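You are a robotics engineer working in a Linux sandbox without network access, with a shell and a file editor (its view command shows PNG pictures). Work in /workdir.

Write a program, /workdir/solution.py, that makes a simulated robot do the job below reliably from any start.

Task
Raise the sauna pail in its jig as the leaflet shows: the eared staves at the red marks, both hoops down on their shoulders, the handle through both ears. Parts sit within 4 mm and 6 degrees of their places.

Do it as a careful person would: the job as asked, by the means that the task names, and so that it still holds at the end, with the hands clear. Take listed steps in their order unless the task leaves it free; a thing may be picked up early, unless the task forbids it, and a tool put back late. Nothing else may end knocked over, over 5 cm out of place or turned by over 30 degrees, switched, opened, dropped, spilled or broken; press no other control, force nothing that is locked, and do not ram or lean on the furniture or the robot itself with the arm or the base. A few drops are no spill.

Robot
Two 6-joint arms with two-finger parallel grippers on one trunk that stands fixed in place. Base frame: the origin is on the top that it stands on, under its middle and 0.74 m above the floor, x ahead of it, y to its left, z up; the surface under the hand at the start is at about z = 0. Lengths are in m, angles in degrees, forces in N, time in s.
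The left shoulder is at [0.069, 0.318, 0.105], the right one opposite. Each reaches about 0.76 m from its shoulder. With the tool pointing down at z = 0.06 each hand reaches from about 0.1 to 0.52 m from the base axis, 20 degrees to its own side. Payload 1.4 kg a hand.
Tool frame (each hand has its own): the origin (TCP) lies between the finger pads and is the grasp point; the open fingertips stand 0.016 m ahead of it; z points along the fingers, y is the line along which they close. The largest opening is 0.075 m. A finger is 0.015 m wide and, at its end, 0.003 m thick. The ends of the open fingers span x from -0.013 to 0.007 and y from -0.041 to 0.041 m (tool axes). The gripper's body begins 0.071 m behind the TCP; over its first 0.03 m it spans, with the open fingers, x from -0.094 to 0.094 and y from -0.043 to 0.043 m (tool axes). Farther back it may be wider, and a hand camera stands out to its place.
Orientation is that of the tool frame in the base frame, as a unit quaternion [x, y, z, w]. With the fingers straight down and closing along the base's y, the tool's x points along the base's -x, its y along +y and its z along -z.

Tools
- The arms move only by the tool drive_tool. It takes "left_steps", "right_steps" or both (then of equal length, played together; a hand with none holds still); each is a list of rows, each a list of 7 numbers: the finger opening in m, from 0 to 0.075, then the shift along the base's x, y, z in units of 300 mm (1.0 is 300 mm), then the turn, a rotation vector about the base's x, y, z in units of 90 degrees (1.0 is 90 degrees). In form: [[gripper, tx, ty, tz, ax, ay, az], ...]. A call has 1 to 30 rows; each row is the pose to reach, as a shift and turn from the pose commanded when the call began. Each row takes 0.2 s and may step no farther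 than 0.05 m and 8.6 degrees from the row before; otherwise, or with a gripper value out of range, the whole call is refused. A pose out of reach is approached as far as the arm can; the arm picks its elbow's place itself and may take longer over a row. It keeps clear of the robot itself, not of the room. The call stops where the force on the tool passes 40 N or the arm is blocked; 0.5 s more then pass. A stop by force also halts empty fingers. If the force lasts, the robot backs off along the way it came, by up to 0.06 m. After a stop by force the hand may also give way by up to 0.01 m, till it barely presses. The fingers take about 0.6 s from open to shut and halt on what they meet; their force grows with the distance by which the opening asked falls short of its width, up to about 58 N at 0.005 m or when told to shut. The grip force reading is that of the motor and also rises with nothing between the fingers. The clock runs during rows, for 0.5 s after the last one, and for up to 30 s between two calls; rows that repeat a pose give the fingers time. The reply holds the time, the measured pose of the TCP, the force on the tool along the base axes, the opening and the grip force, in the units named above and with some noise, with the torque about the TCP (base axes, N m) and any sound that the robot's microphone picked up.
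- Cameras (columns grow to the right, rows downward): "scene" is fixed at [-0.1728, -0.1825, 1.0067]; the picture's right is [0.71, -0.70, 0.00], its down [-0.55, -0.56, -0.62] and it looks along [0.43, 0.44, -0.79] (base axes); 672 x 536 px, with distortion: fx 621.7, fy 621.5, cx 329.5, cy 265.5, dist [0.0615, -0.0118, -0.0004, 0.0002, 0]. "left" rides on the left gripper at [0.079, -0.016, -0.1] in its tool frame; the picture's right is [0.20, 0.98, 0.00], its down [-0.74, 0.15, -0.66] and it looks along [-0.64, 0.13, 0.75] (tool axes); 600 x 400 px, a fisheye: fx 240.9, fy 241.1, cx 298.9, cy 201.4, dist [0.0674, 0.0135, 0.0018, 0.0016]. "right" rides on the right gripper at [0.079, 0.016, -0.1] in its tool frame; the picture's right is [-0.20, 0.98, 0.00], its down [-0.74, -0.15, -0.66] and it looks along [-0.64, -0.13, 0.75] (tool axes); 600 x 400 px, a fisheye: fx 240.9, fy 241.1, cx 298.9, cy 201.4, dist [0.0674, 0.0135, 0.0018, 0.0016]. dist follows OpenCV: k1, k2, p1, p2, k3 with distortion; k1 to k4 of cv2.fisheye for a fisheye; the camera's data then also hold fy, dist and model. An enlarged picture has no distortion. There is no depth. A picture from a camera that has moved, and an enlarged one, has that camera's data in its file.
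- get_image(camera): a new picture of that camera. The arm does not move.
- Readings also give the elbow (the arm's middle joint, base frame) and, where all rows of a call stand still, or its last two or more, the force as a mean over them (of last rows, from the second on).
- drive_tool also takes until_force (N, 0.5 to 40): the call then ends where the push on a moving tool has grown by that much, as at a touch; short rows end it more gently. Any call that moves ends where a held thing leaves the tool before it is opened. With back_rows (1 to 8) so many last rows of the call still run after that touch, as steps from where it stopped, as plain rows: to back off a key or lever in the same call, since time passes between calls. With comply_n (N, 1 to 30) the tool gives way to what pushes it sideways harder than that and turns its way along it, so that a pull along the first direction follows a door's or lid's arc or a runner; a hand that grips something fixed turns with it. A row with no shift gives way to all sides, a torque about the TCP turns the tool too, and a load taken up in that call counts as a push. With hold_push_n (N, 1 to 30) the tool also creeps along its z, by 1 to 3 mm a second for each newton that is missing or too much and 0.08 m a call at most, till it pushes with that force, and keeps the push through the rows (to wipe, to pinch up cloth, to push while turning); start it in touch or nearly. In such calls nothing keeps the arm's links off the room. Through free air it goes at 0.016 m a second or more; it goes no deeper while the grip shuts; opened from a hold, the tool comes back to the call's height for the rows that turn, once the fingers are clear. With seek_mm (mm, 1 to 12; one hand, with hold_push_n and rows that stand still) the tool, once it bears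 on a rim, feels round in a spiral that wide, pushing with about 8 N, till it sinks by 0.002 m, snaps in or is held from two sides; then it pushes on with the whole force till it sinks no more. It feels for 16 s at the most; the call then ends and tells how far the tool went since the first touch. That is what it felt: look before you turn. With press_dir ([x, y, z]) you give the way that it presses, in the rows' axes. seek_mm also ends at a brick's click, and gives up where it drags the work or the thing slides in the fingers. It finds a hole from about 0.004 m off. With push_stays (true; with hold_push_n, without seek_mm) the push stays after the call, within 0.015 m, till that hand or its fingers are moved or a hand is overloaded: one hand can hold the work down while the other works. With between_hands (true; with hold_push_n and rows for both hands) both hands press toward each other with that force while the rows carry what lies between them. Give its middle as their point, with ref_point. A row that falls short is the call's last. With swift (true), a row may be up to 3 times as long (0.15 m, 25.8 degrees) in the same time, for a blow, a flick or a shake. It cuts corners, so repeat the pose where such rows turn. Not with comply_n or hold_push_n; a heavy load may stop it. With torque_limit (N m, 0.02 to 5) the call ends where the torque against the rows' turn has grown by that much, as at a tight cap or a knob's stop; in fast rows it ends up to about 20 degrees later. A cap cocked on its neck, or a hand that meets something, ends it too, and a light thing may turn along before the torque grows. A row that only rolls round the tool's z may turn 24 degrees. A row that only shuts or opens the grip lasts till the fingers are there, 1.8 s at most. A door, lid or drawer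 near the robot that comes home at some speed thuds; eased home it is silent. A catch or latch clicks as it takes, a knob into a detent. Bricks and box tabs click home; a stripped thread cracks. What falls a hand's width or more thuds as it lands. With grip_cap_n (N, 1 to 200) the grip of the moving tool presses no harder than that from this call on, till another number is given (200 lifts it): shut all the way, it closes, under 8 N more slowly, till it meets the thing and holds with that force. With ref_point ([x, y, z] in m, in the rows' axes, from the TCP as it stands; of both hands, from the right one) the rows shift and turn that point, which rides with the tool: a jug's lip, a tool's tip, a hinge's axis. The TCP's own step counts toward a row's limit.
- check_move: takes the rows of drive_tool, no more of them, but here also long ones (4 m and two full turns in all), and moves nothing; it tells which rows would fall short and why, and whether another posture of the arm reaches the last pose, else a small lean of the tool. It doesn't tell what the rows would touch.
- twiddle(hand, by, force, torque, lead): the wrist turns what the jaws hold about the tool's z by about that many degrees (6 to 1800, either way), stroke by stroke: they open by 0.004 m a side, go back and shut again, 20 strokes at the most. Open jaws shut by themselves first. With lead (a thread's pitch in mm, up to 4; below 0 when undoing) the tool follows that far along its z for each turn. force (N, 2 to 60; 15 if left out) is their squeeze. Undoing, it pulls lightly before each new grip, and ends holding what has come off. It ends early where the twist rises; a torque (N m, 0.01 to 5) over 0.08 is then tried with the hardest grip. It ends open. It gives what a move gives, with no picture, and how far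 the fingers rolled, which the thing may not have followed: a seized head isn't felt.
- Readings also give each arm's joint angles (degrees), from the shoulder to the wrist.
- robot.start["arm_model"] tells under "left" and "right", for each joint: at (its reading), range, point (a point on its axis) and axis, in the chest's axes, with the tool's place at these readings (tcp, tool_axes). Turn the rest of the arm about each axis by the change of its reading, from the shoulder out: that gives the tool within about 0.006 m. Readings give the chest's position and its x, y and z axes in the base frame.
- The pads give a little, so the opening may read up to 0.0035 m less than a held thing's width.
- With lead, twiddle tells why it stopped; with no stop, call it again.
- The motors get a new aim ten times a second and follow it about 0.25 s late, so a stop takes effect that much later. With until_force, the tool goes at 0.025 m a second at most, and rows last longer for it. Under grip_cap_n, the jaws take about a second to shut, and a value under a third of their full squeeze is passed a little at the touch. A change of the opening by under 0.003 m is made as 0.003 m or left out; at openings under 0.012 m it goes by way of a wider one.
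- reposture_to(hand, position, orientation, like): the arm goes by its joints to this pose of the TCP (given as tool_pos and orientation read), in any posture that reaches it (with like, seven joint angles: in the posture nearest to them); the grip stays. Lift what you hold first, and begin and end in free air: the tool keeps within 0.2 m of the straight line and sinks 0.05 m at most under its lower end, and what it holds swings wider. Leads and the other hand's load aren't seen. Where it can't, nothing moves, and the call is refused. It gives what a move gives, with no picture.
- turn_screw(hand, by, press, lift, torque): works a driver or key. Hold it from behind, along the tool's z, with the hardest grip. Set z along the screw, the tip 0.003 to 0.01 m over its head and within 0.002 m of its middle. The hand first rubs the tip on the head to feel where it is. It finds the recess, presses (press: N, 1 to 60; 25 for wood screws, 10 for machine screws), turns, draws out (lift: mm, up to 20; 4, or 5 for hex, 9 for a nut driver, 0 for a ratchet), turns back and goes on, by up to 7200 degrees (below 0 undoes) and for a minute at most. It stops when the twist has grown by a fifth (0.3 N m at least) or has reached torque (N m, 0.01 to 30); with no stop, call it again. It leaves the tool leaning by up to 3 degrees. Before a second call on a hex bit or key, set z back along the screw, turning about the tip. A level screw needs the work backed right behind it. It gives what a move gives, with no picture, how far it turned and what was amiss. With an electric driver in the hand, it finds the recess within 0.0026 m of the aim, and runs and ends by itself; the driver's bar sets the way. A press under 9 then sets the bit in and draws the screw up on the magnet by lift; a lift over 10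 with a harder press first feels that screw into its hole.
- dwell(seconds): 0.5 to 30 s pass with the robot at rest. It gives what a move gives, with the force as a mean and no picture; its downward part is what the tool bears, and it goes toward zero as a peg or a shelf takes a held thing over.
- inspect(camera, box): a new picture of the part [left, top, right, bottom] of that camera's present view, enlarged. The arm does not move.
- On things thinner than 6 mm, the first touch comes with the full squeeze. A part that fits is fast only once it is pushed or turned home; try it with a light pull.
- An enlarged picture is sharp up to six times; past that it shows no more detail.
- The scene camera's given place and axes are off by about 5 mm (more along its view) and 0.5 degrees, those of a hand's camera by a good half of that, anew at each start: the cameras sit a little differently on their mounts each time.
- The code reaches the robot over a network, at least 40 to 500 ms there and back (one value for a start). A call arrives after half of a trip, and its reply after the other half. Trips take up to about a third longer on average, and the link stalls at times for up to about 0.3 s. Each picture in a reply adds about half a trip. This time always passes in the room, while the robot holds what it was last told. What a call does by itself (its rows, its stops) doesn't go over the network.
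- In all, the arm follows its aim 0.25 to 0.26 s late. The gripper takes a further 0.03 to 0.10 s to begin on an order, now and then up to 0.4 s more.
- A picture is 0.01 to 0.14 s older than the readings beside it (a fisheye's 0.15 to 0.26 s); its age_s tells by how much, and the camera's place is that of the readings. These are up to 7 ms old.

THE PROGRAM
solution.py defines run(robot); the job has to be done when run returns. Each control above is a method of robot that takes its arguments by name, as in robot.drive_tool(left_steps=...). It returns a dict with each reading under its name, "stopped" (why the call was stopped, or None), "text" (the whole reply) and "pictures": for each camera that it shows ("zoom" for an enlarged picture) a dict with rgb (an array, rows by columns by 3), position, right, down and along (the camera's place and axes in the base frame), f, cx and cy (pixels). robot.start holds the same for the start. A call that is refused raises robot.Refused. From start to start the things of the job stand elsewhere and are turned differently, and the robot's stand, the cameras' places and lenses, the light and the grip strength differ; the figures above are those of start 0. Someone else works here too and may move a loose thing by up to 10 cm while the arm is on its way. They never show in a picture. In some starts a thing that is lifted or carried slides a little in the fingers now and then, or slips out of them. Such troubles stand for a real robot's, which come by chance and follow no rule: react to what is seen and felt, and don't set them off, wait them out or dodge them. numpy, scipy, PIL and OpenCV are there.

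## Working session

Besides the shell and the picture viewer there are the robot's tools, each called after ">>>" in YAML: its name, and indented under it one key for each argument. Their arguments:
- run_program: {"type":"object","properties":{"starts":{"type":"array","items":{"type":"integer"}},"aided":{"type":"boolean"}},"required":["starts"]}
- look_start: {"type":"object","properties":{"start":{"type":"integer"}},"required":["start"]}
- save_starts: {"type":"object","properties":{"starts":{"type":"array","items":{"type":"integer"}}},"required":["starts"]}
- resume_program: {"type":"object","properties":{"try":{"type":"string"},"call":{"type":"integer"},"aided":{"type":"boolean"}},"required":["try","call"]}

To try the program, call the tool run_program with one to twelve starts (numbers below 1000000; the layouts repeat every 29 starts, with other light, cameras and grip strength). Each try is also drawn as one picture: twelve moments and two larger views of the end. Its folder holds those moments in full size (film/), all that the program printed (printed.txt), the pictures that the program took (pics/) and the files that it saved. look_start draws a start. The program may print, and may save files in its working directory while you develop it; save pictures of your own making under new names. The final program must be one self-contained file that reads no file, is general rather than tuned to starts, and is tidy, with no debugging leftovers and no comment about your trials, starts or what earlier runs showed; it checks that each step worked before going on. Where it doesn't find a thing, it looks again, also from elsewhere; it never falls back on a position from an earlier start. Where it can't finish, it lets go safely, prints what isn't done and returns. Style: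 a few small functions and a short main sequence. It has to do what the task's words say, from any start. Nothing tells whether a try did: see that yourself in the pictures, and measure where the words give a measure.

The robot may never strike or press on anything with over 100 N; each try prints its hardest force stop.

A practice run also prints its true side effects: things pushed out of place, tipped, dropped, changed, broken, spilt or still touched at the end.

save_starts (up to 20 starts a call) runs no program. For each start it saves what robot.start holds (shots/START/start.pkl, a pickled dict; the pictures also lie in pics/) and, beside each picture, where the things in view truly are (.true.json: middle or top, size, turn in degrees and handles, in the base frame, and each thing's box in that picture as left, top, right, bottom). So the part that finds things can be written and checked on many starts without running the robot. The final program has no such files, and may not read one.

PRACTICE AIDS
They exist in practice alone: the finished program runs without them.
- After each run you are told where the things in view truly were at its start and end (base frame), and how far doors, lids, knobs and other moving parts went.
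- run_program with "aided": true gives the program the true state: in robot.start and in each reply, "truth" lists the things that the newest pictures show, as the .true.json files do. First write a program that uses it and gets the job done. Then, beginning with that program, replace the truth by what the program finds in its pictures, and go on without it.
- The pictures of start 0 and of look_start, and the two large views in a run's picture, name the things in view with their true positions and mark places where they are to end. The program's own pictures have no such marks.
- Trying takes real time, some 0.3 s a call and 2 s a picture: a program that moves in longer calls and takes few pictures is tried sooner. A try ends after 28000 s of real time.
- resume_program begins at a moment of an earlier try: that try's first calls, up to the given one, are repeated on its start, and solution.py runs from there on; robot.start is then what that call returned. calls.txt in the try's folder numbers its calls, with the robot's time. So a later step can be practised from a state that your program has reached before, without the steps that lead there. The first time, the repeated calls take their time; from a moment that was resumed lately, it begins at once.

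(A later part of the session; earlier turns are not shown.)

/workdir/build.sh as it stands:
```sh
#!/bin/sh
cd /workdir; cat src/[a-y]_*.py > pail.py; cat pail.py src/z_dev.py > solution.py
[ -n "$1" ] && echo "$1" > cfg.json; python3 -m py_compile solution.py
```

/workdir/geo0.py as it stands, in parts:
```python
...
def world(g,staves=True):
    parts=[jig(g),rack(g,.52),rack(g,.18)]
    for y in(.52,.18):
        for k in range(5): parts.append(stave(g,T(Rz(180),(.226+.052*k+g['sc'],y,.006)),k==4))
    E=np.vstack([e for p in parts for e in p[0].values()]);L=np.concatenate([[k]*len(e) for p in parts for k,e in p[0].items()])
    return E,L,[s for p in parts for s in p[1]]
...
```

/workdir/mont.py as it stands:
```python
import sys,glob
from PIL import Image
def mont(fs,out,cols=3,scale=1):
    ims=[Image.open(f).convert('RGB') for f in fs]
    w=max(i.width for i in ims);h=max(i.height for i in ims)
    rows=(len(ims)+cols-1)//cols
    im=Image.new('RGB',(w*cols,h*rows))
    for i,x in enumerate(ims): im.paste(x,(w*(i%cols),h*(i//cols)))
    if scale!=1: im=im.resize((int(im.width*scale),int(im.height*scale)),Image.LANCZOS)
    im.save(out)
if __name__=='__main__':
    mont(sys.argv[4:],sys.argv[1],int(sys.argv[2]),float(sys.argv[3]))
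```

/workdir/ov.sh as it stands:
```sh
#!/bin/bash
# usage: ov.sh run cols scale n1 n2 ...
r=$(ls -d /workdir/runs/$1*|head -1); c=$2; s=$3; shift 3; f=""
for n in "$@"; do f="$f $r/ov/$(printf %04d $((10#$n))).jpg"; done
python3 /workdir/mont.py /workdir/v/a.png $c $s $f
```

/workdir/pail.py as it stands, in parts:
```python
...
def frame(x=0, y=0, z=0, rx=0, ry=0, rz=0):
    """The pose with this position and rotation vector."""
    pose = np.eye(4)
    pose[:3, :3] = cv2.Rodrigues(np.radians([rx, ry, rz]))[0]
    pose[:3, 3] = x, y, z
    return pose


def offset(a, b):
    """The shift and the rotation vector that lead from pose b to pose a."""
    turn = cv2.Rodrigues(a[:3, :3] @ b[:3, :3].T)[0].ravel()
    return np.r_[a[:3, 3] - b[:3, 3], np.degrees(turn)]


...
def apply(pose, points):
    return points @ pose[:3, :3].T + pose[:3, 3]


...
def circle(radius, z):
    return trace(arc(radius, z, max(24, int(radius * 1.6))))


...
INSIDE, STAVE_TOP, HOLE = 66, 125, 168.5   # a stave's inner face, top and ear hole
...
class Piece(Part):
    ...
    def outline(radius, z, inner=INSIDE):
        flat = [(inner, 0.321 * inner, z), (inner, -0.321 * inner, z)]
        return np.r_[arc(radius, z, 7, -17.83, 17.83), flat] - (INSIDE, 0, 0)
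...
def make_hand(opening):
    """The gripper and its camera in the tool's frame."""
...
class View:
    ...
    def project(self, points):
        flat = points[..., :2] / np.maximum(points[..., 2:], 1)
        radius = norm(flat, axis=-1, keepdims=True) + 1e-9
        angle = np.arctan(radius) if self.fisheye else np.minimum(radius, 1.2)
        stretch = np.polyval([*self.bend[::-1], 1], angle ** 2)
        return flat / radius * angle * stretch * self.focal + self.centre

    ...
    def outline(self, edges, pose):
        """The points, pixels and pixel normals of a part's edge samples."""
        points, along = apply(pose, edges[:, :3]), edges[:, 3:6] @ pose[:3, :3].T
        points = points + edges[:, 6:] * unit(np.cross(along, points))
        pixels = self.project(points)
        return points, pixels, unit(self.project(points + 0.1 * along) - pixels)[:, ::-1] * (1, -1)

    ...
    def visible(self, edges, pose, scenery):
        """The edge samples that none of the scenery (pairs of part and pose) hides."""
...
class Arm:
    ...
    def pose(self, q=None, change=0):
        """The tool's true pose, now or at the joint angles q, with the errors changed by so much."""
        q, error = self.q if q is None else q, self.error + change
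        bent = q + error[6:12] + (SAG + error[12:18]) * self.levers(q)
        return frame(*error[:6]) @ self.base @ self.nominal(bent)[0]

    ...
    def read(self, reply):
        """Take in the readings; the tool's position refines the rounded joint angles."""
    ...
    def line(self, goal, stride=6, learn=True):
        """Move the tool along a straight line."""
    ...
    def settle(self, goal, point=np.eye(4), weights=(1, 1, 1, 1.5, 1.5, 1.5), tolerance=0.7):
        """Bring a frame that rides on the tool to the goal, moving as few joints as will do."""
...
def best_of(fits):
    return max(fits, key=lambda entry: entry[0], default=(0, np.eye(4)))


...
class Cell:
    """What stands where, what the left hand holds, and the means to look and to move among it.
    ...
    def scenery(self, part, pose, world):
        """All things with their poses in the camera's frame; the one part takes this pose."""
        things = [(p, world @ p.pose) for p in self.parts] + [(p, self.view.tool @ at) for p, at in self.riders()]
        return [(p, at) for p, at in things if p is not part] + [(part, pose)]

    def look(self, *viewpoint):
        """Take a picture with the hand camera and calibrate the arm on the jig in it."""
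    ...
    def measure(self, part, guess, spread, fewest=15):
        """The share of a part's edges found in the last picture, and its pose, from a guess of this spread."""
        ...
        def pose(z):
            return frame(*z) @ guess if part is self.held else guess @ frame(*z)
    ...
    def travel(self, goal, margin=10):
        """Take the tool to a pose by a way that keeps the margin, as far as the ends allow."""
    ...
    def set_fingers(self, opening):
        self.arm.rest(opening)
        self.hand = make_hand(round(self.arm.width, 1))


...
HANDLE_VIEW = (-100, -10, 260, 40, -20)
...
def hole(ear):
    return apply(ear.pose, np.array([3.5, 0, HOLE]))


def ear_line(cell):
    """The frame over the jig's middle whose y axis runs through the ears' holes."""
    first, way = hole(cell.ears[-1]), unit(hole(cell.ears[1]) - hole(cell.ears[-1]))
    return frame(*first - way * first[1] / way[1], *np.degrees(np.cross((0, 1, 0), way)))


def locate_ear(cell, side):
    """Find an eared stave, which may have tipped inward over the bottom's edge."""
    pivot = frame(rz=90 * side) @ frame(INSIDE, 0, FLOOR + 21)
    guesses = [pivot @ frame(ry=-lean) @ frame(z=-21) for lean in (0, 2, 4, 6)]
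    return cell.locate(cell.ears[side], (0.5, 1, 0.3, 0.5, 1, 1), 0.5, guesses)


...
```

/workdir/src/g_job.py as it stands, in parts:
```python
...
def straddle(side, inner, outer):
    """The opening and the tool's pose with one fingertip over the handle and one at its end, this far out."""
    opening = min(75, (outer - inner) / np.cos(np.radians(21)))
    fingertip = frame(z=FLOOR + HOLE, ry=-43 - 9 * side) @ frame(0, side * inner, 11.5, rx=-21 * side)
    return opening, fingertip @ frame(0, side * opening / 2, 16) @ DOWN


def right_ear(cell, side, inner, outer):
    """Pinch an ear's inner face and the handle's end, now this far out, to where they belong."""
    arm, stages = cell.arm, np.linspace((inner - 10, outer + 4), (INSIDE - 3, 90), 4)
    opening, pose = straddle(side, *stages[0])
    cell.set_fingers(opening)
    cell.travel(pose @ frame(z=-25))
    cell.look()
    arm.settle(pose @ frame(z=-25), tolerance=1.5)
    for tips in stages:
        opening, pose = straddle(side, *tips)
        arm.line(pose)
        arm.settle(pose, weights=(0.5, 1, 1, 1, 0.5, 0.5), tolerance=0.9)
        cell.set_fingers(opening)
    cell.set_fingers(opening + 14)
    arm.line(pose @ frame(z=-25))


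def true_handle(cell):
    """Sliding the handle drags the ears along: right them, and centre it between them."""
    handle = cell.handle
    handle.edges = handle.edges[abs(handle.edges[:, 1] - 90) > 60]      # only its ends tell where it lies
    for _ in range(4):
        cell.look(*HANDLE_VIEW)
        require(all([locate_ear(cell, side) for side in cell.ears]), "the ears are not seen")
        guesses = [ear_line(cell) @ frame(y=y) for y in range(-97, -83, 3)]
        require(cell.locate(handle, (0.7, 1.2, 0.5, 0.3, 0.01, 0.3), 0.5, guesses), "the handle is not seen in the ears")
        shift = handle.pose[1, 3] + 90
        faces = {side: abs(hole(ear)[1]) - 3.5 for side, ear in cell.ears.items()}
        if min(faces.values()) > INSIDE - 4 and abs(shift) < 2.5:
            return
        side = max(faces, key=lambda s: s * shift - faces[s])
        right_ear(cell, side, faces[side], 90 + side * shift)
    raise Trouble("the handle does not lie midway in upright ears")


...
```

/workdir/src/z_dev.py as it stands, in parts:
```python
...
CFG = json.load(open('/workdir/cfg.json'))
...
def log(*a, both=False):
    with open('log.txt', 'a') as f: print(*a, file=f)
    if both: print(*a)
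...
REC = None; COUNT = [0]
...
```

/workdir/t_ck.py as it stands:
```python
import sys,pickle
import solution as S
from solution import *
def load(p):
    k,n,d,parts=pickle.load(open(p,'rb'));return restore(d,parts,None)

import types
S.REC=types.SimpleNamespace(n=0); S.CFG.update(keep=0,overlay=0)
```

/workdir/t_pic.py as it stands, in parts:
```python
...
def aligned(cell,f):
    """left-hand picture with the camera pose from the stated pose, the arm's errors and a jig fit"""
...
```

>>> resume_program:
  try: "025_start7"
  call: 623

```text
start 7: the program ran to its end; ended at 1215 s after 125 calls; force stops 0; side effects: none; picture: runs/026_start7/film.png
truly, at the start (base frame, m): pail bottom middle [0.503, 0.672, 0.025], turned -98.0 degrees; plain stave middle [0.226, 0.52, 0.069], turned -90.0 degrees; plain stave middle [0.278, 0.52, 0.069], turned -90.0 degrees; plain stave middle [0.33, 0.52, 0.069], turned -90.0 degrees; plain stave middle [0.382, 0.52, 0.069], turned -90.0 degrees; eared stave middle [0.434, 0.519, 0.1], turned -90.0 degrees; plain stave middle [0.226, 0.18, 0.069], turned -90.0 degrees; plain stave middle [0.278, 0.18, 0.069], turned -90.0 degrees; plain stave middle [0.33, 0.18, 0.069], turned -90.0 degrees; plain stave middle [0.382, 0.18, 0.069], turned -90.0 degrees; eared stave middle [0.434, 0.18, 0.1], turned -90.0 degrees; broad hoop middle [0.278, 0.668, 0.011], turned -101.0 degrees; narrow hoop middle [0.203, 0.032, 0.007], turned -107.0 degrees; pail handle middle [0.44, 0.025, 0.027], turned -90.0 degrees; new leather middle [0.3, -0.365, 0.008], turned -90.0 degrees; new leather middle [0.25, -0.44, 0.008], turned -90.0 degrees
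truly, at the end (base frame, m): pail bottom middle [0.3, 0.35, 0.047], turned -90.0 degrees; plain stave middle [0.256, 0.409, 0.075], turned -144.0 degrees; plain stave middle [0.343, 0.409, 0.075], turned 144.0 degrees; plain stave middle [0.23, 0.372, 0.075], turned -109.0 degrees; plain stave middle [0.37, 0.372, 0.075], turned 108.0 degrees; eared stave middle [0.3, 0.423, 0.106], turned 180.0 degrees; plain stave middle [0.23, 0.327, 0.075], turned -72.0 degrees; plain stave middle [0.256, 0.291, 0.075], turned -37.0 degrees; plain stave middle [0.344, 0.291, 0.075], turned 36.0 degrees; plain stave middle [0.37, 0.327, 0.075], turned 73.0 degrees; eared stave middle [0.301, 0.275, 0.106], turned 0.0 degrees; broad hoop middle [0.3, 0.349, 0.055], turned -77.0 degrees; narrow hoop middle [0.3, 0.349, 0.111], turned -7.0 degrees; pail handle middle [0.3, 0.352, 0.179], turned -90.0 degrees; new leather middle [0.3, -0.365, 0.008], turned -90.0 degrees; new leather middle [0.25, -0.44, 0.008], turned -90.0 degrees
Trouble: the handle does not lie midway in upright ears
== end: call 748, 401s cpu 22 18:623
```

```bash
cd /workdir; grep -v route runs/026_start7/log.txt | cut -c1-150; ls runs/026_start7/ov
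```

```text
== 18 its centring: call 623, 0s
   [625] jig 0.86 n646 [-0.87  0.21  0.51  0.23 -0.24 -0.05]
   [625] eared stave 0.42 n120 [-0.14  0.29 -0.01 -0.    0.05 -1.1 ]
   [625] eared stave 0.58 n91 [-0.45  1.11  0.1  -0.6  -2.9  -1.09]
   [625] eared stave 0.57 n95 [-0.46  1.21  0.12 -0.55 -1.22 -0.89]
   [625] eared stave 0.56 n98 [-0.44  1.23  0.12 -0.56  0.44 -0.68]
   [625] eared stave 0.82 n87 [ 0.36  0.18  0.06  0.36 -0.03  0.42]
   [625] eared stave 0.82 n86 [0.19 0.01 0.04 0.22 1.7  0.04]
   [625] eared stave 0.77 n102 [ 0.39  0.08  0.07  0.13  3.29 -0.04]
   [625] eared stave 0.44 n92 [ 0.29  0.85 -0.06 -0.44  2.14  0.97]
   [625] handle 0.45 n107 [ 1.19 -1.13 -0.39 -0.33 -0.   -0.38]
   [625] handle 0.53 n111 [ 0.36  2.12  0.22 -0.2  -0.    0.12]
   [625] handle 0.62 n111 [ 0.51 -0.39 -0.01 -0.23 -0.   -0.07]
   [625] handle 0.63 n111 [ 0.5  -3.12 -0.03 -0.26 -0.   -0.15]
   [625] handle 0.33 n105 [ 0.11  1.11 -0.16 -0.06  0.    0.  ]
   [628] jig 0.77 n415 [-0.02 -0.19 -0.16  0.17  0.21 -0.17]
   settle 0.76 in 3
   settle 0.82 in 3
   settle 0.68 in 2
   settle 0.44 in 1
   settle 0.85 in 5
   [654] jig 0.85 n639 [-0.18 -0.23  0.22 -0.03 -0.15  0.18]
   [654] eared stave 0.63 n97 [ 0.16  0.74  0.1  -0.59 -1.82 -0.09]
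   [654] eared stave 0.66 n102 [-0.    0.89  0.1  -0.52 -0.07  0.1 ]
   [654] eared stave 0.61 n104 [-0.28  1.08  0.1  -0.44  1.73  0.13]
   [654] eared stave 0.53 n106 [ 0.7   0.54  0.08 -0.45  2.99  0.89]
   [654] eared stave 0.64 n99 [-0.11 -0.56  0.09  0.38 -0.82  0.65]
   [654] eared stave 0.68 n95 [-0.01 -0.54  0.12  0.34  0.82  0.32]
   [654] eared stave 0.63 n95 [ 0.01 -0.63  0.13  0.25  2.49  0.12]
   [654] eared stave 0.43 n100 [ 0.3   0.37 -0.02 -0.07  1.42  1.07]
   [654] handle 0.43 n110 [ 0.79 -3.07 -0.49 -0.32  0.   -0.37]
   [654] handle 0.53 n110 [-1.29 -3.7   0.12  0.15 -0.    0.3 ]
   [654] handle 0.72 n101 [ 0.23  4.81 -0.18 -0.23  0.    0.13]
   [654] handle 0.75 n102 [ 0.33  2.21 -0.31 -0.28  0.   -0.01]
   [654] handle 0.77 n103 [ 0.33 -0.46 -0.48 -0.3  -0.   -0.14]
   [658] jig 0.45 n301 [-0.03  0.16 -0.12 -0.05  0.03  0.03]
   settle 0.93 in 2
   settle 0.66 in 2
   settle 0.85 in 4
   settle 0.16 in 1
   settle 0.74 in 3
   [683] jig 0.87 n655 [-0.68 -0.23 -0.   -0.07 -0.07 -0.17]
   [683] eared stave 0.39 n129 [-0.08 -0.55 -0.11  0.47  1.24 -1.09]
   [683] eared stave 0.67 n98 [-0.3   0.84  0.08 -0.5  -1.51 -0.05]
   [683] eared stave 0.69 n99 [-0.38  0.93  0.07 -0.42  0.24 -0.06]
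   [683] eared stave 0.62 n99 [-0.42  0.97  0.09 -0.47  1.96  0.23]
   [683] eared stave 0.63 n94 [ 0.08 -0.46  0.06  0.3  -0.11  0.06]
   [683] eared stave 0.65 n94 [ 0.12 -0.52  0.08  0.21  1.57  0.02]
   [683] eared stave 0.67 n83 [ 0.19 -0.53  0.1   0.15  3.23  0.05]
   [683] eared stave 0.42 n101 [-0.07  0.46 -0.07 -0.48  2.12 -0.08]
   [683] handle 0.61 n113 [-1.72  0.62  0.28  0.25 -0.    0.58]
   [683] handle 0.72 n109 [ 0.18  0.43 -0.55 -0.17 -0.   -0.13]
   [683] handle 0.71 n108 [ 0.18 -2.39 -0.56 -0.21 -0.   -0.21]
   [683] handle 0.38 n103 [-0.24  1.19 -0.46 -0.01  0.   -0.  ]
   [683] handle 0.37 n103 [-0.43 -1.47 -0.4   0.    0.   -0.01]
   [686] jig 0.81 n423 [ 0.09  0.33 -0.38  0.23  0.17 -0.03]
   settle 0.96 in 3
   settle 0.58 in 2
   settle 0.68 in 1
   settle 0.74 in 1
   settle 0.41 in 2
   [707] jig 0.85 n625 [-0.   -0.32  0.29 -0.1  -0.28  0.04]
   [707] eared stave 0.69 n97 [ 0.44  0.45  0.09 -0.56 -1.06 -0.24]
   [707] eared stave 0.71 n103 [ 0.27  0.51  0.07 -0.48  0.69 -0.14]
   [707] eared stave 0.68 n100 [ 0.11  0.72  0.07 -0.39  2.47 -0.2 ]
   [707] eared stave 0.48 n102 [ 0.12  0.12 -0.    0.03  1.69  0.02]
   [707] eared stave 0.65 n97 [-0.15 -0.9   0.08  0.39 -0.96  0.18]
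   [707] eared stave 0.62 n96 [ 0.2  -0.36  0.11  0.33  0.57  0.64]
   [707] eared stave 0.62 n96 [ 0.13 -0.55  0.13  0.24  2.28  0.4 ]
   [707] eared stave 0.32 n100 [ 0.09 -0.23  0.01 -0.04  1.29  0.4 ]
   [707] handle 0.50 n107 [ 0.38 -2.48 -0.29 -0.33  0.   -0.12]
   [707] handle 0.72 n102 [-0.08  6.75 -0.32 -0.18 -0.    0.24]
   [707] handle 0.75 n102 [-0.07  3.9  -0.3  -0.22 -0.    0.18]
   [707] handle 0.74 n101 [-0.08  1.06 -0.32 -0.25  0.    0.1 ]
   [707] handle 0.78 n101 [-0.1  -1.79 -0.38 -0.27 -0.    0.01]
   [711] jig 0.39 n317 [-0.6   0.01 -0.53 -0.26  0.4   0.1 ]
   settle 0.86 in 1
   settle 0.80 in 1
   settle 0.87 in 0
   settle 0.57 in 3
   settle 0.76 in 0
   [730] jig 0.91 n668 [-0.21  0.14 -0.12  0.09 -0.01  0.01]
   [730] eared stave 0.56 n112 [ 0.22 -0.54 -0.05  0.25 -0.85  0.55]
   [730] eared stave 0.50 n111 [ 0.02 -0.27 -0.04  0.21  0.93  0.53]
   [730] eared stave 0.57 n111 [-0.11 -0.14 -0.04  0.27  2.61  0.27]
   [730] eared stave 0.46 n106 [ 0.56 -0.51 -0.04  0.14  1.87 -2.23]
   [730] eared stave 0.72 n89 [ 0.34 -0.11  0.07  0.22 -0.04  0.82]
   [730] eared stave 0.73 n89 [ 0.39 -0.15  0.09  0.14  1.61  0.58]
   [730] eared stave 0.74 n102 [ 0.49 -0.04  0.11  0.08  3.24  0.46]
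   [730] eared stave 0.39 n99 [ 0.27 -0.1   0.01 -0.1   2.34  0.2 ]
   [730] handle 0.58 n105 [ 0.66  0.87  0.4  -0.3  -0.    0.09]
   [730] handle 0.64 n104 [ 0.76 -1.81  0.46 -0.36 -0.    0.01]
   [730] handle 0.63 n104 [ 0.67 -4.64  0.47 -0.37 -0.   -0.05]
   [730] handle 0.59 n103 [ 0.57 -7.48  0.44 -0.38 -0.   -0.12]
   [730] handle 0.39 n101 [ 0.14  0.05  0.64  1.09  0.   -0.3 ]
   [733] jig 0.76 n434 [-0.05  0.1  -0.54  0.17  0.28 -0.11]
   settle 1.23 in 1
   settle 0.59 in 1
   settle 0.83 in 1
   settle 0.27 in 0
   settle 0.82 in 0
   [748] jig 0.80 n651 [-0.12 -0.26  0.18 -0.02 -0.14  0.26]
   [748] eared stave 0.68 n122 [ 0.07  0.4   0.03 -0.22  0.82 -0.64]
   [748] eared stave 0.61 n122 [-0.19  0.72  0.05 -0.16  2.58 -0.84]
   [748] eared stave 0.61 n123 [-0.46  0.89  0.04 -0.03  4.39 -0.85]
   [748] eared stave 0.45 n120 [0.47 0.04 0.01 0.01 5.52 0.15]
   [748] eared stave 0.64 n83 [ 0.12 -0.57  0.05  0.33 -0.06  0.48]
   [748] eared stave 0.69 n75 [ 0.06 -0.79  0.07  0.24  1.66  0.24]
   [748] eared stave 0.72 n88 [ 0.24 -0.43  0.09  0.1   3.19  0.33]
   [748] eared stave 0.32 n98 [-0.13 -0.3   0.02 -0.07  1.94 -0.72]
   [748] handle 0.58 n96 [ 0.47 -2.55 -0.41 -0.23 -0.   -0.27]
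   [748] handle 0.57 n99 [ 0.08  4.55 -0.56 -0.09 -0.   -0.04]
   [748] handle 0.71 n101 [ 0.24  2.   -0.7  -0.15 -0.   -0.19]
   [748] handle 0.74 n101 [ 0.23 -0.84 -0.7  -0.19 -0.   -0.25]
   [748] handle 0.68 n101 [ 0.27 -3.3  -0.77 -0.23  0.   -0.39]
== end: call 748, 401s cpu 22 18:623
0625.jpg
0628.jpg
0654.jpg
0658.jpg
0683.jpg
0686.jpg
0707.jpg
0711.jpg
0730.jpg
0733.jpg
0748.jpg
```

```bash
cd /workdir; ./ov.sh 026_start7 2 0.6 628 654 658 748; ls runs/026_start7/pics | head -30
```

```text
676_left.json
676_left.png
679_left.json
679_left.png
706_left.json
706_left.png
710_left.json
710_left.png
736_left.json
736_left.png
739_left.json
739_left.png
761_left.json
761_left.png
765_left.json
765_left.png
784_left.json
784_left.png
787_left.json
787_left.png
803_left.json
803_left.png
```

View /workdir/v/a.png

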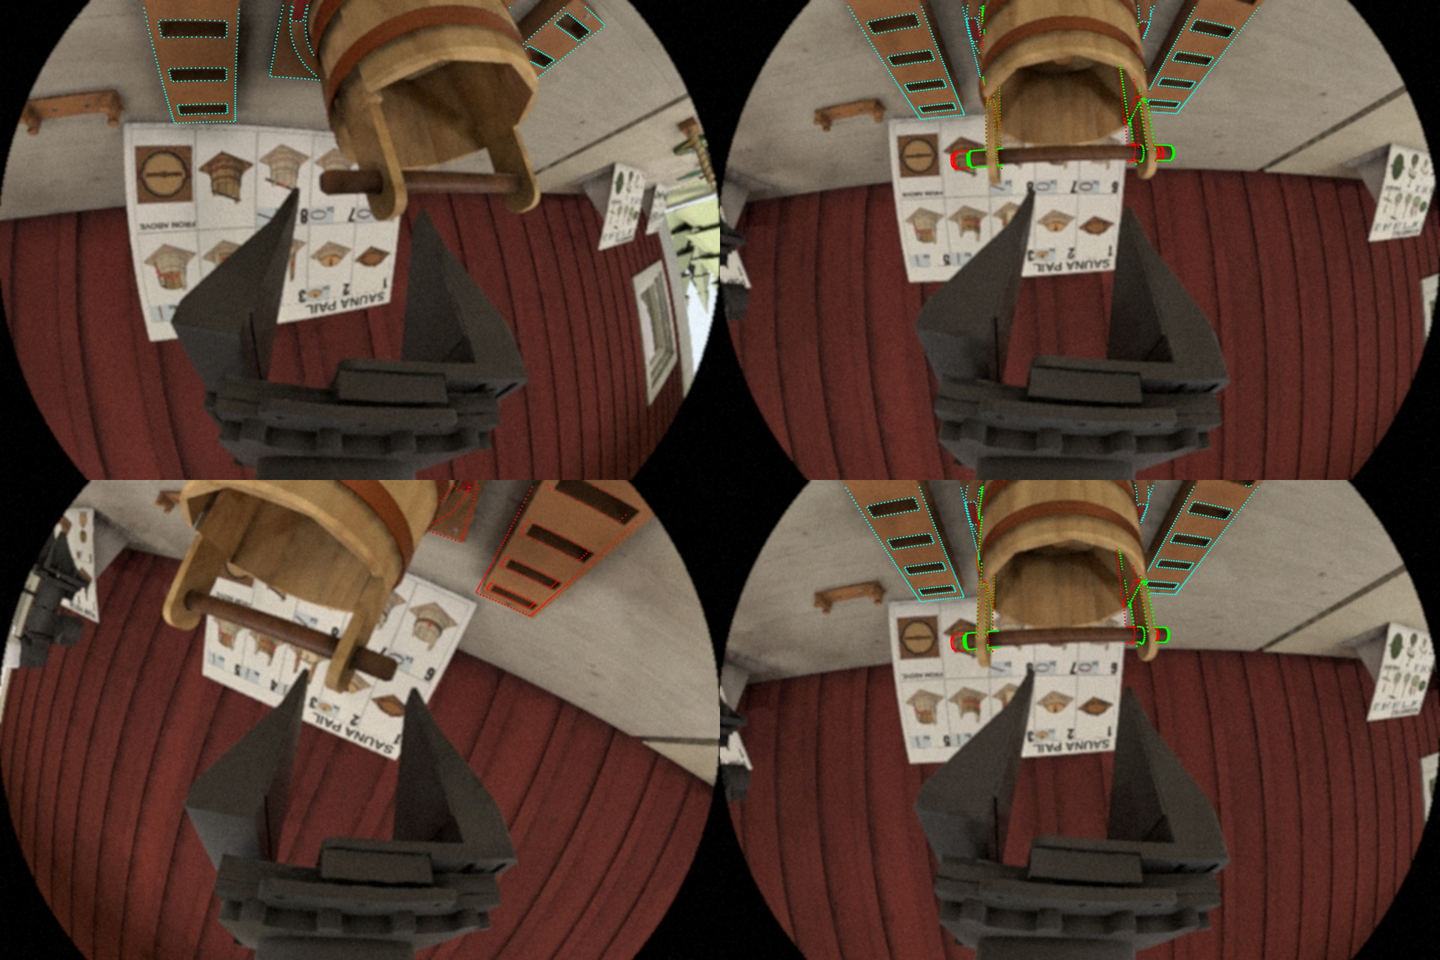

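```bash
cd /workdir; cat > x_pinch.py <<'E'
_sf = Cell.set_fingers
def sf(s, o):
    if s.arm.pose()[2,3] < 235: report(s, 'before')
    _sf(s, o)
    if s.arm.pose()[2,3] < 235: report(s, 'after')
def report(cell, tag):
    import copy
    err, cov = cell.arm.error, cell.arm.cov
    CFG['verbose'] = 0
    p0 = cell.arm.pose(); ok = cell.look(); p = cell.arm.pose(); w = cell.arm.width
    tips = apply(p, np.array([[0, w / 2, 16], [0, -w / 2, 16]]))
    h = cell.handle
    sh, hp = best_of(cell.measure(h, ear_line(cell) @ frame(y=y), (0.7, 1.2, 0.5, 0.3, 0.01, 0.3)) for y in range(-100, -80, 3))
    poses = [e.pose for e in cell.ears.values()]
    locate_ear(cell, -1)
    log(f'   {tag} {REC.n} jig {ok} width {w:.1f} asked {cell.arm.opening:.1f} shift', offset(p, p0)[:3], 'tips', tips.ravel(), 'rod', round(sh, 2), hp[:3, 3], 'ear', hole(cell.ears[-1]))
    for e, q in zip(cell.ears.values(), poses): e.pose = q
    cell.arm.error, cell.arm.cov = err, cov
    CFG['verbose'] = 1
Cell.set_fingers = sf
_re = right_ear
def right_ear(*a):
    _re(*a); report(a[0], 'end'); a[0].look(*HANDLE_VIEW); raise ValueError
E
./build.sh '{"keep":0,"resume":"/workdir/runs/025_start7/ck18.pkl","extra":"/workdir/x_pinch.py"}'
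```

```text
(no output)
```

>>> resume_program:
  try: "025_start7"
  call: 623

```text
start 7: the program ran to its end; ended at 1055 s after 41 calls; force stops 0; side effects: none; picture: runs/027_start7/film.png
truly, at the start (base frame, m): pail bottom middle [0.503, 0.672, 0.025], turned -98.0 degrees; plain stave middle [0.226, 0.52, 0.069], turned -90.0 degrees; plain stave middle [0.278, 0.52, 0.069], turned -90.0 degrees; plain stave middle [0.33, 0.52, 0.069], turned -90.0 degrees; plain stave middle [0.382, 0.52, 0.069], turned -90.0 degrees; eared stave middle [0.434, 0.519, 0.1], turned -90.0 degrees; plain stave middle [0.226, 0.18, 0.069], turned -90.0 degrees; plain stave middle [0.278, 0.18, 0.069], turned -90.0 degrees; plain stave middle [0.33, 0.18, 0.069], turned -90.0 degrees; plain stave middle [0.382, 0.18, 0.069], turned -90.0 degrees; eared stave middle [0.434, 0.18, 0.1], turned -90.0 degrees; broad hoop middle [0.278, 0.668, 0.011], turned -101.0 degrees; narrow hoop middle [0.203, 0.032, 0.007], turned -107.0 degrees; pail handle middle [0.44, 0.025, 0.027], turned -90.0 degrees; new leather middle [0.3, -0.365, 0.008], turned -90.0 degrees; new leather middle [0.25, -0.44, 0.008], turned -90.0 degrees
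truly, at the end (base frame, m): pail bottom middle [0.3, 0.35, 0.047], turned -90.0 degrees; plain stave middle [0.257, 0.409, 0.075], turned -144.0 degrees; plain stave middle [0.343, 0.408, 0.075], turned 144.0 degrees; plain stave middle [0.23, 0.373, 0.075], turned -109.0 degrees; plain stave middle [0.37, 0.372, 0.075], turned 109.0 degrees; eared stave middle [0.3, 0.422, 0.106], turned 180.0 degrees; plain stave middle [0.23, 0.328, 0.075], turned -73.0 degrees; plain stave middle [0.256, 0.291, 0.075], turned -37.0 degrees; plain stave middle [0.345, 0.29, 0.075], turned 37.0 degrees; plain stave middle [0.37, 0.327, 0.075], turned 73.0 degrees; eared stave middle [0.301, 0.279, 0.106], turned 0.0 degrees; broad hoop middle [0.3, 0.349, 0.055], turned -78.0 degrees; narrow hoop middle [0.3, 0.349, 0.111], turned -7.0 degrees; pail handle middle [0.301, 0.357, 0.179], turned -89.0 degrees; new leather middle [0.3, -0.365, 0.008], turned -90.0 degrees; new leather middle [0.25, -0.44, 0.008], turned -90.0 degrees
call 664 Traceback (most recent call last):
  File "solution.py", line 1226, in run
    if not persist(cell, *step): log('NOT DONE', name, both=True); pickle.dump((k, REC.n, *dump(cell)), open('ckfail.pkl', 'wb')); persist(cell, put_back); break
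           ~~~~~~~^^^^^^^^^^^^^
  File "solution.py", line 1097, in persist
    step(cell, *arguments)
    ~~~~^^^^^^^^^^^^^^^^^^
  File "solution.py", line 1072, in true_handle
    right_ear(cell, side, faces[side], 90 + side * shift)
    ~~~~~~~~~^^^^^^^^^^^^^^^^^^^^^^^^^^^^^^^^^^^^^^^^^^^^
  File "<string>", line 23, in right_ear
ValueError
```

```bash
cd /workdir; grep -v route runs/027_start7/log.txt | cut -c1-220 | grep -v '\] eared\|\] handle'
```

```text
== 18 its centring: call 623, 0s
   [625] jig 0.79 n648 [-0.81  0.51  0.5   0.34 -0.2  -0.22]
   [628] jig 0.82 n408 [-0.11  0.05 -0.18  0.09  0.18 -0.04]
   settle 1.05 in 0
   settle 0.25 in 7
   before 637 jig True width 56.6 asked 56.6 shift [ 0.07  0.09 -0.07] tips [ -6.15 -41.46 190.32   5.31 -94.26 173.48] rod 0.66 [  2.46 -88.84 179.93] ear [  1.17 -54.52 180.34]
   after 639 jig True width 56.6 asked 56.6 shift [ 0.03 -0.06 -0.26] tips [ -6.12 -41.52 190.55   5.38 -94.32 173.71] rod 0.71 [  2.45 -98.63 180.12] ear [  1.26 -54.58 180.44]
   settle 0.50 in 0
   before 641 jig True width 56.6 asked 56.6 shift [-0.06  0.05 -0.3 ] tips [ -7.53 -43.9  191.18   3.68 -96.78 174.37] rod 0.57 [   2.18 -101.91  180.  ] ear [  1.55 -54.4  180.26]
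   after 643 jig True width 47.6 asked 47.4 shift [-0.02  0.13 -0.24] tips [ -7.08 -47.47 190.41   2.4  -91.89 176.16] rod 0.54 [  2.13 -88.55 180.37] ear [  0.99 -57.9  180.58]
   settle 0.68 in 3
   before 648 jig True width 47.6 asked 47.4 shift [0.16 0.4  0.07] tips [ -7.11 -50.66 191.05   2.65 -95.03 176.85] rod 0.58 [  2.98 -91.87 180.28] ear [  1.64 -60.26 180.64]
   after 650 jig True width 38.6 asked 38.2 shift [-0.18  0.02 -0.64] tips [ -6.84 -54.79 189.56   1.04 -90.77 178.01] rod 0.63 [  2.67 -90.73 180.4 ] ear [ -2.82 -67.15 180.35]
   settle 0.81 in 3
   before 655 jig True width 38.6 asked 38.2 shift [0.02 0.78 0.06] tips [ -7.73 -57.1  192.15   0.15 -93.05 180.52] rod 0.55 [  2.91 -95.84 180.65] ear [ -2.37 -67.98 180.34]
   after 657 jig True width 28.8 asked 28.9 shift [-0.11  1.06 -0.34] tips [ -7.8  -59.81 191.19  -1.85 -86.54 182.27] rod 0.54 [  2.31 -83.13 180.13] ear [ -1.15 -69.74 180.37]
   before 658 jig True width 28.8 asked 28.9 shift [-0.13  1.13 -0.28] tips [ -7.82 -59.74 191.24  -1.85 -86.47 182.33] rod 0.51 [  2.1  -87.36 180.53] ear [ -1.73 -70.   180.34]
   after 660 jig True width 42.8 asked 42.9 shift [-0.01  1.04 -0.2 ] tips [ -9.31 -53.26 193.46  -0.45 -92.98 180.23] rod 0.62 [  2.15 -81.85 179.91] ear [  1.31 -61.94 180.61]
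   end 662 jig True width 42.8 asked 42.9 shift [-0.08  0.48 -0.24] tips [ -20.54  -65.8   211.    -11.74 -105.75  198.41] rod 0.67 [  2.05 -82.13 180.05] ear [  1.42 -63.35 180.63]
   [664] jig 0.80 n624 [-0.21 -0.47  0.34 -0.14 -0.18  0.18]
call 664 Traceback (most recent call last):
  File "solution.py", line 1226, in run
    if not persist(cell, *step): log('NOT DONE', name, both=True); pickle.dump((k, REC.n, *dump(cell)), open('ckfail.pkl', 'wb')); persist(cell, put_back); break
           ~~~~~~~^^^^^^^^^^^^^
  File "solution.py", line 1097, in persist
    step(cell, *arguments)
    ~~~~^^^^^^^^^^^^^^^^^^
  File "solution.py", line 1072, in true_handle
    right_ear(cell, side, faces[side], 90 + side * shift)
    ~~~~~~~~~^^^^^^^^^^^^^^^^^^^^^^^^^^^^^^^^^^^^^^^^^^^^
  File "<string>", line 23, in right_ear
ValueError
```

```bash
cd /workdir; python3 - <<'E'
import cv2,numpy as np,glob
fs=sorted(glob.glob('runs/027_start7/pics/*.png')); print(fs)
ims=[cv2.resize(cv2.imread(f)[110:250,220:400],None,fx=3,fy=3,interpolation=cv2.INTER_CUBIC) for f in fs if '000_' not in f][-12:-1]
ims=[ims[i] for i in (0,2,3,4,5,6,7,9,10)]
cv2.imwrite('v/a.png',np.vstack([np.hstack(ims[i:i+3]) for i in (0,3,6)]))
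E
```

```text
['runs/027_start7/pics/677_left.png', 'runs/027_start7/pics/680_left.png', 'runs/027_start7/pics/689_left.png', 'runs/027_start7/pics/691_left.png', 'runs/027_start7/pics/693_left.png', 'runs/027_start7/pics/695_left.png', 'runs/027_start7/pics/700_left.png', 'runs/027_start7/pics/702_left.png', 'runs/027_start7/pics/707_left.png', 'runs/027_start7/pics/709_left.png', 'runs/027_start7/pics/710_left.png', 'runs/027_start7/pics/713_left.png', 'runs/027_start7/pics/715_left.png', 'runs/027_start7/pics/717_left.png']
```

View /workdir/v/a.png

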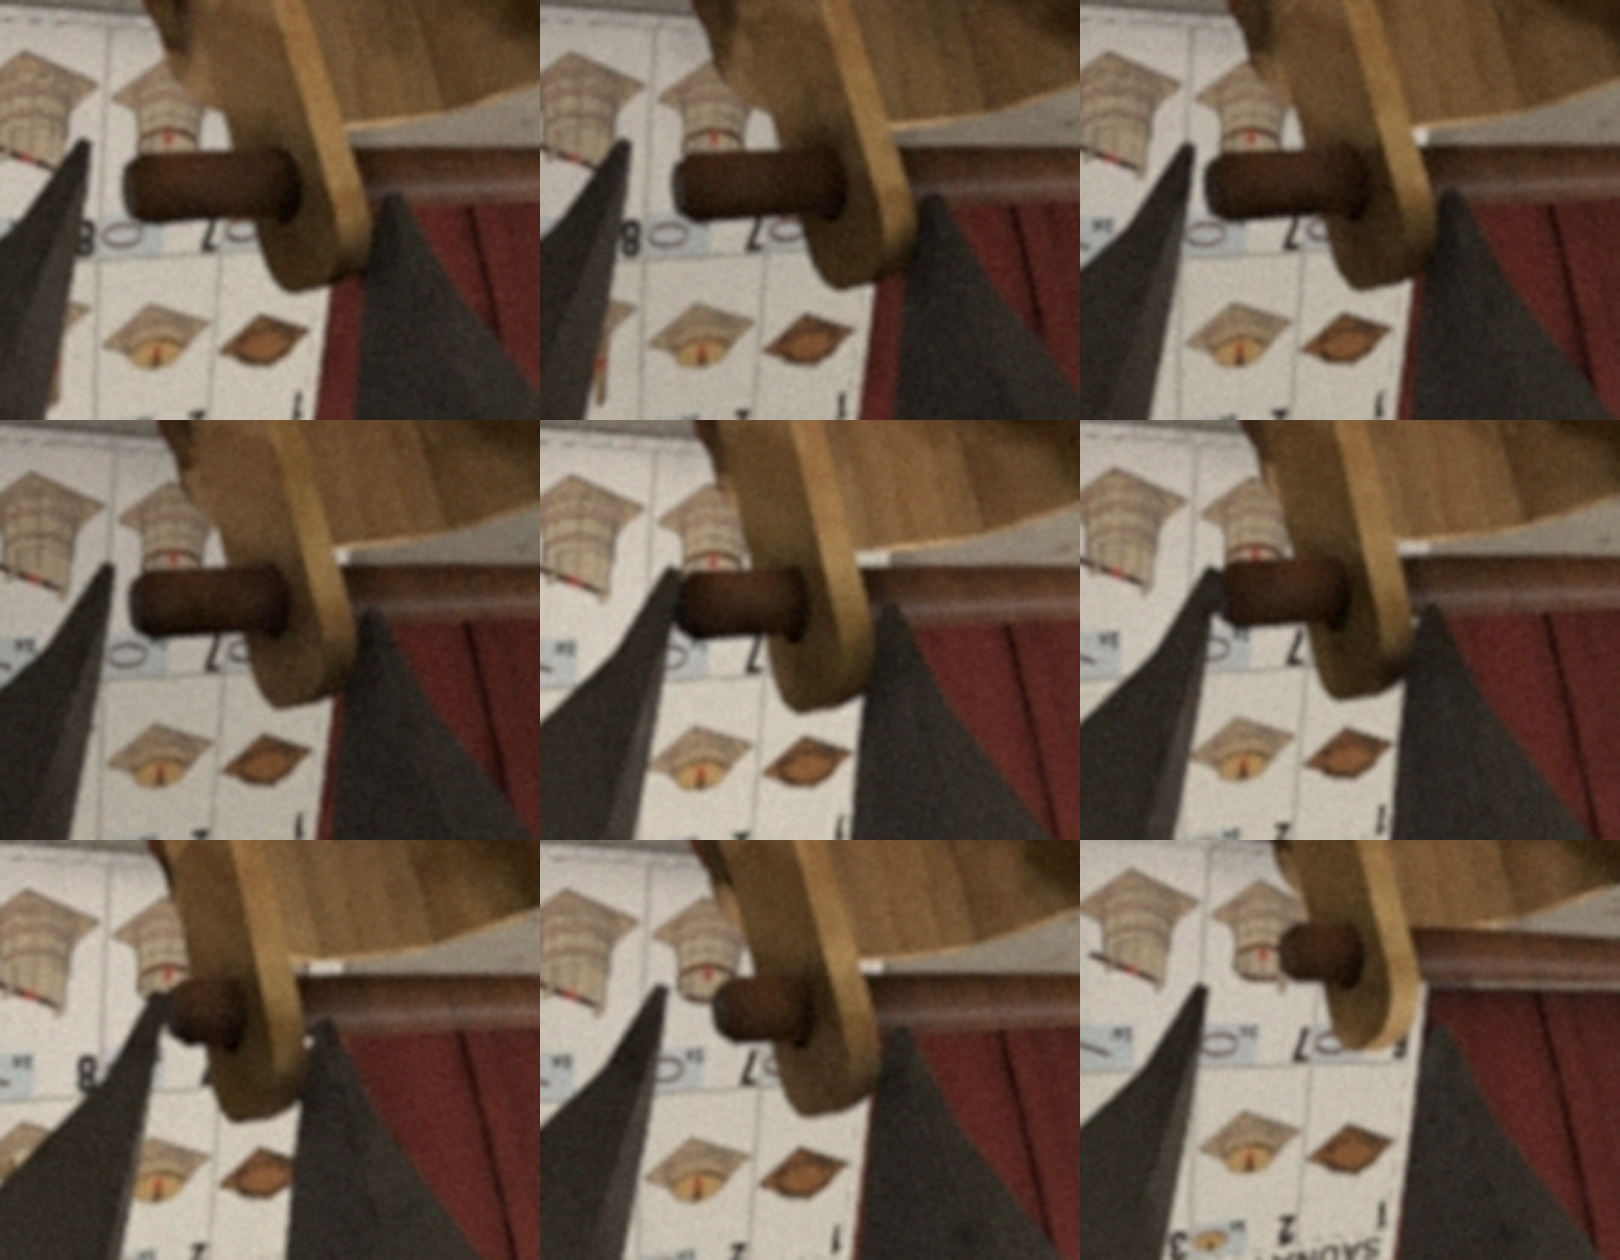

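```bash
cd /workdir; cat > t_pin.py <<'E'
from t_pic import *
fs=sorted(glob.glob('runs/027_start7/pics/*.png')); cell=load('runs/025_start7/ck18.pkl'); h=cell.handle; out=[]
for i,w in ((2,56.6),(5,47.6),(9,28.8),(11,42.8)):
    cell.hand=make_hand(w); print(aligned(cell,fs[i])); v=cell.view
    locate_ear(cell,-1); locate_ear(cell,1); ear=cell.ears[-1]
    print(hole(ear),hole(cell.ears[1]))
    k=6; im=cv2.resize(v.rgb[:,:,::-1],None,fx=k,fy=k,interpolation=cv2.INTER_CUBIC)
    for part,pose,col in ((ear,v.world@ear.pose,(0,255,0)),(cell.hand,v.tool,(255,255,0))):
        e=v.visible(part.edges,pose,cell.scenery(part,pose,v.world))
        for p in v.outline(e,pose)[1]: cv2.circle(im,tuple(np.round((p*k+(k-1)/2)*16).astype(int)),30,col,-1,cv2.LINE_AA,4)
    for s in (1,-1):
        for x in (-8,5):
            p=v.project(apply(v.tool,np.array([x,s*w/2,16.]))); cv2.circle(im,tuple(np.round((p*k+(k-1)/2)*16).astype(int)),40,(0,0,255),-1,cv2.LINE_AA,4)
    out.append(im[120*k:230*k,235*k:385*k])
cv2.imwrite('v/a.png',np.vstack([np.hstack(out[:2]),np.hstack(out[2:])]))
E
python3 t_pin.py
```

```text
True
[  1.36 -54.72 180.33] [ -0.36  68.54 180.73]
True
[  1.06 -58.1  180.57] [  0.62  69.96 180.48]
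True
[ -1.07 -69.97 180.35] [ -0.3   65.39 180.71]
True
[  1.6  -62.04 180.62] [  0.01  67.31 180.55]
```

View /workdir/v/a.png

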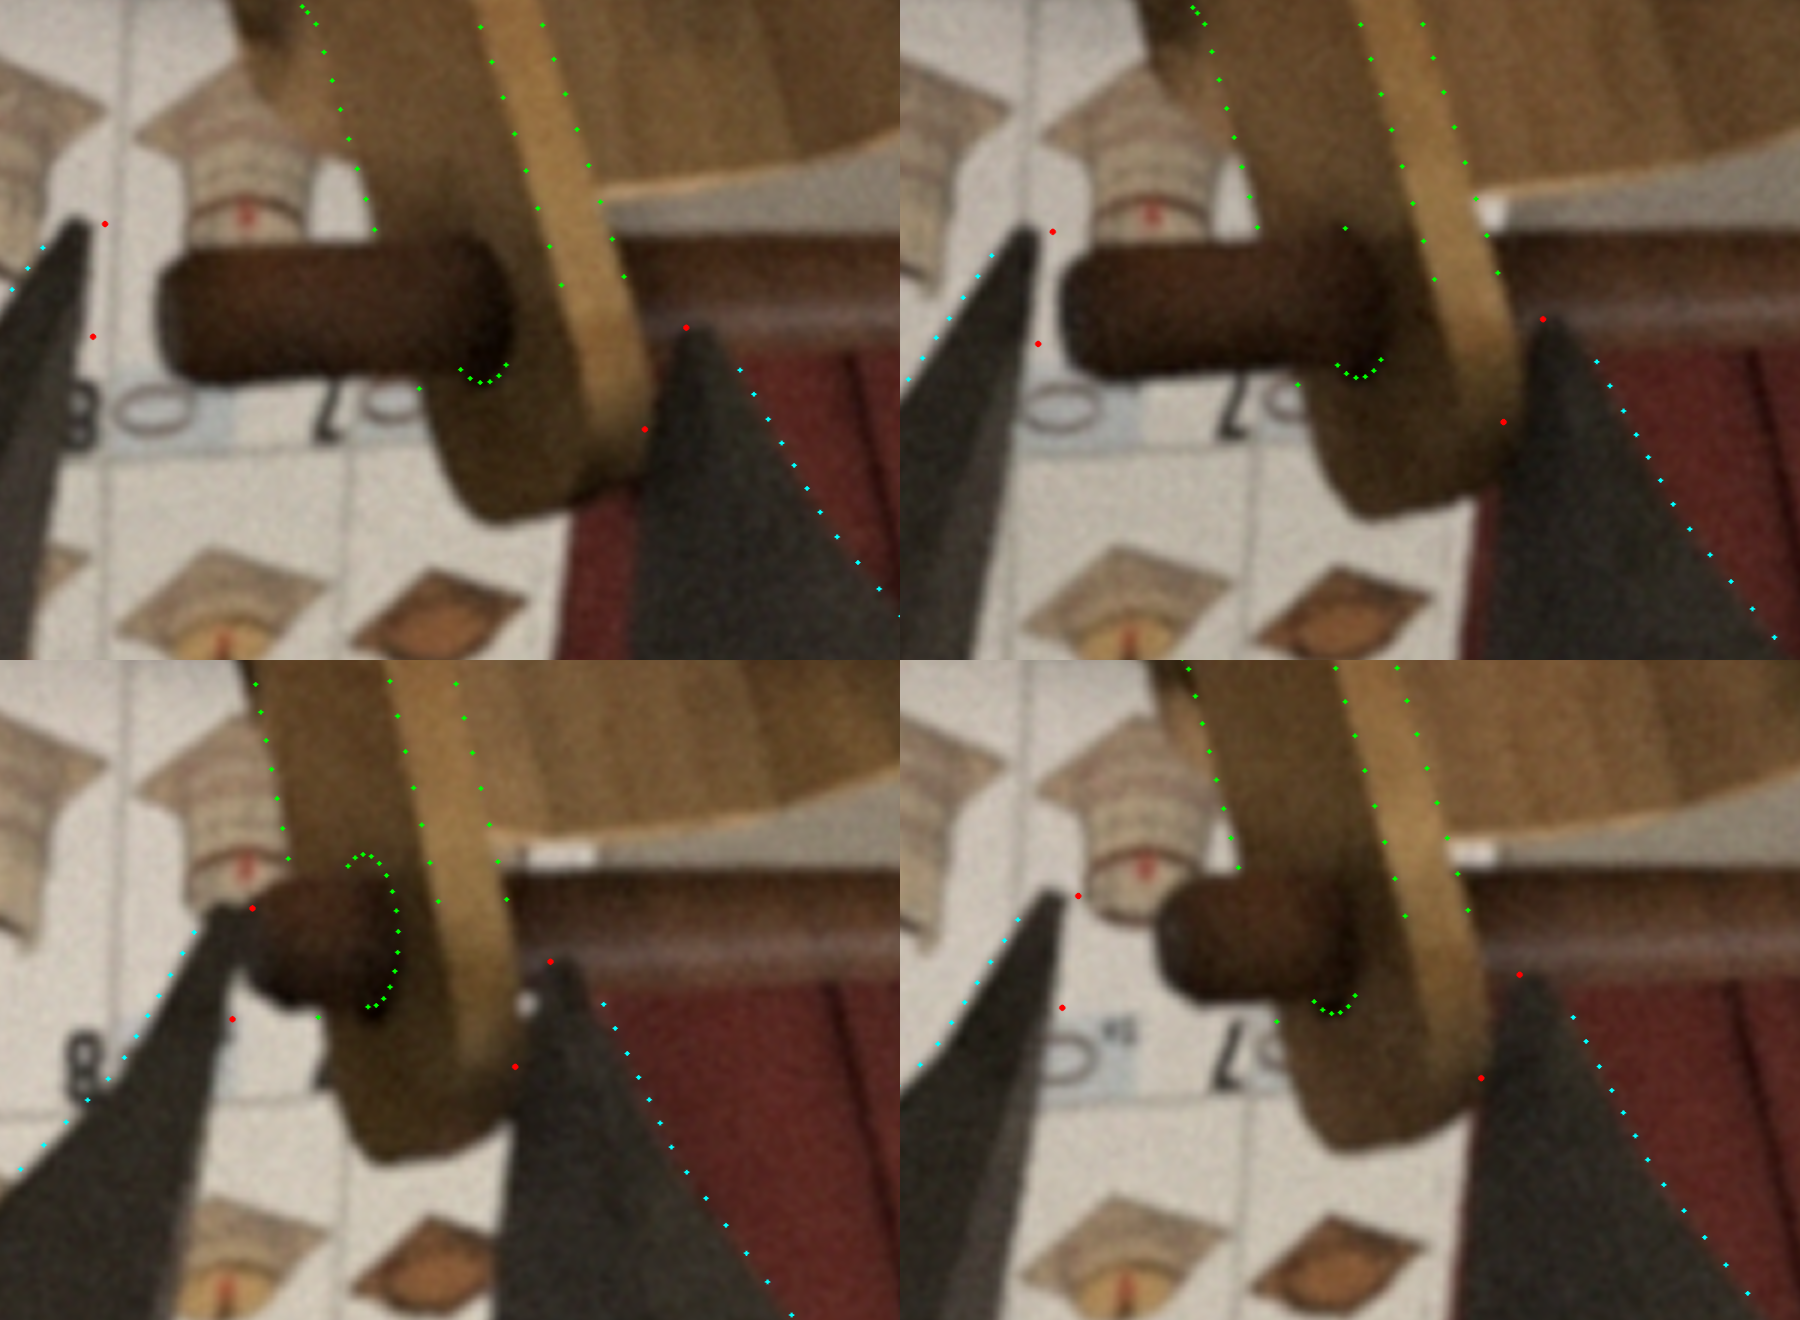

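```bash
cd /workdir; python3 - <<'E'
f='src/g_job.py'
s=open(f).read()
a=s.index('def right_ear'); b=s.index('def true_handle')
s=s[:a]+'''def right_ear(cell, side, inner, outer):
    """Take an ear's inner face and the handle's end, now this far out, past their places and back to them."""
    arm, home = cell.arm, np.array([INSIDE - 6.5, 90])
    stages = np.linspace((inner - 13, outer + 4), home + 5, 4)
    opening, pose = straddle(side, *stages[0])
    cell.set_fingers(opening)
    cell.travel(pose @ frame(z=-25))
    cell.look()
    arm.settle(pose @ frame(z=-25), tolerance=1.5)
    for tips in (*stages, home + 2, home):
        opening, pose = straddle(side, *tips)
        arm.line(pose)
        arm.settle(pose, weights=(0.5, 1, 1, 1, 0.5, 0.5), tolerance=0.9)
        if opening < arm.opening - 1:
            cell.set_fingers(opening)
            cell.look()
    cell.set_fingers(opening + 14)
    arm.line(pose @ frame(z=-25))


'''+s[b:]
s=s.replace("side = max(faces, key=lambda s: s * shift - faces[s])","side = max(faces, key=lambda s: s * shift - 2 * faces[s])")
open(f,'w').write(s)
E
cat > x_pinch.py <<'E'
_sf = Cell.set_fingers
def sf(s, o):
    if s.arm.pose()[2,3] < 235 and o > s.arm.opening: report(s, 'before')
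    _sf(s, o)
    if s.arm.pose()[2,3] < 235 and o < 48: report(s, 'after')
def report(cell, tag):
    err, cov = cell.arm.error, cell.arm.cov
    CFG['verbose'] = 0
    p0 = cell.arm.pose(); ok = cell.look(); p = cell.arm.pose(); w = cell.arm.width
    tips = apply(p, np.array([[0, w / 2, 16], [0, -w / 2, 16]]))
    T = {}
    for t in REC.truth or []:
        if t['name'] in ('eared stave', 'pail handle', 'narrow hoop', 'broad hoop'): T.setdefault(t['name'], []).append(round(t['centre'][1] * 1000 - 350, 1))
    log(f'   {tag} {REC.n} jig {ok} width {w:.1f} tips', tips.ravel(), T)
    cell.arm.error, cell.arm.cov = err, cov
    CFG['verbose'] = 1
Cell.set_fingers = sf
_le = locate_ear
def locate_ear(cell, side):
    CFG['verbose'] = 0; r = _le(cell, side); CFG['verbose'] = 1
    log('   ear', side, r, hole(cell.ears[side]), [(t['name'], round(t['centre'][1] * 1000 - 350, 1)) for t in REC.truth or [] if t['name'] in ('eared stave', 'pail handle')]); return r
E
./build.sh
```

```text
(no output)
```

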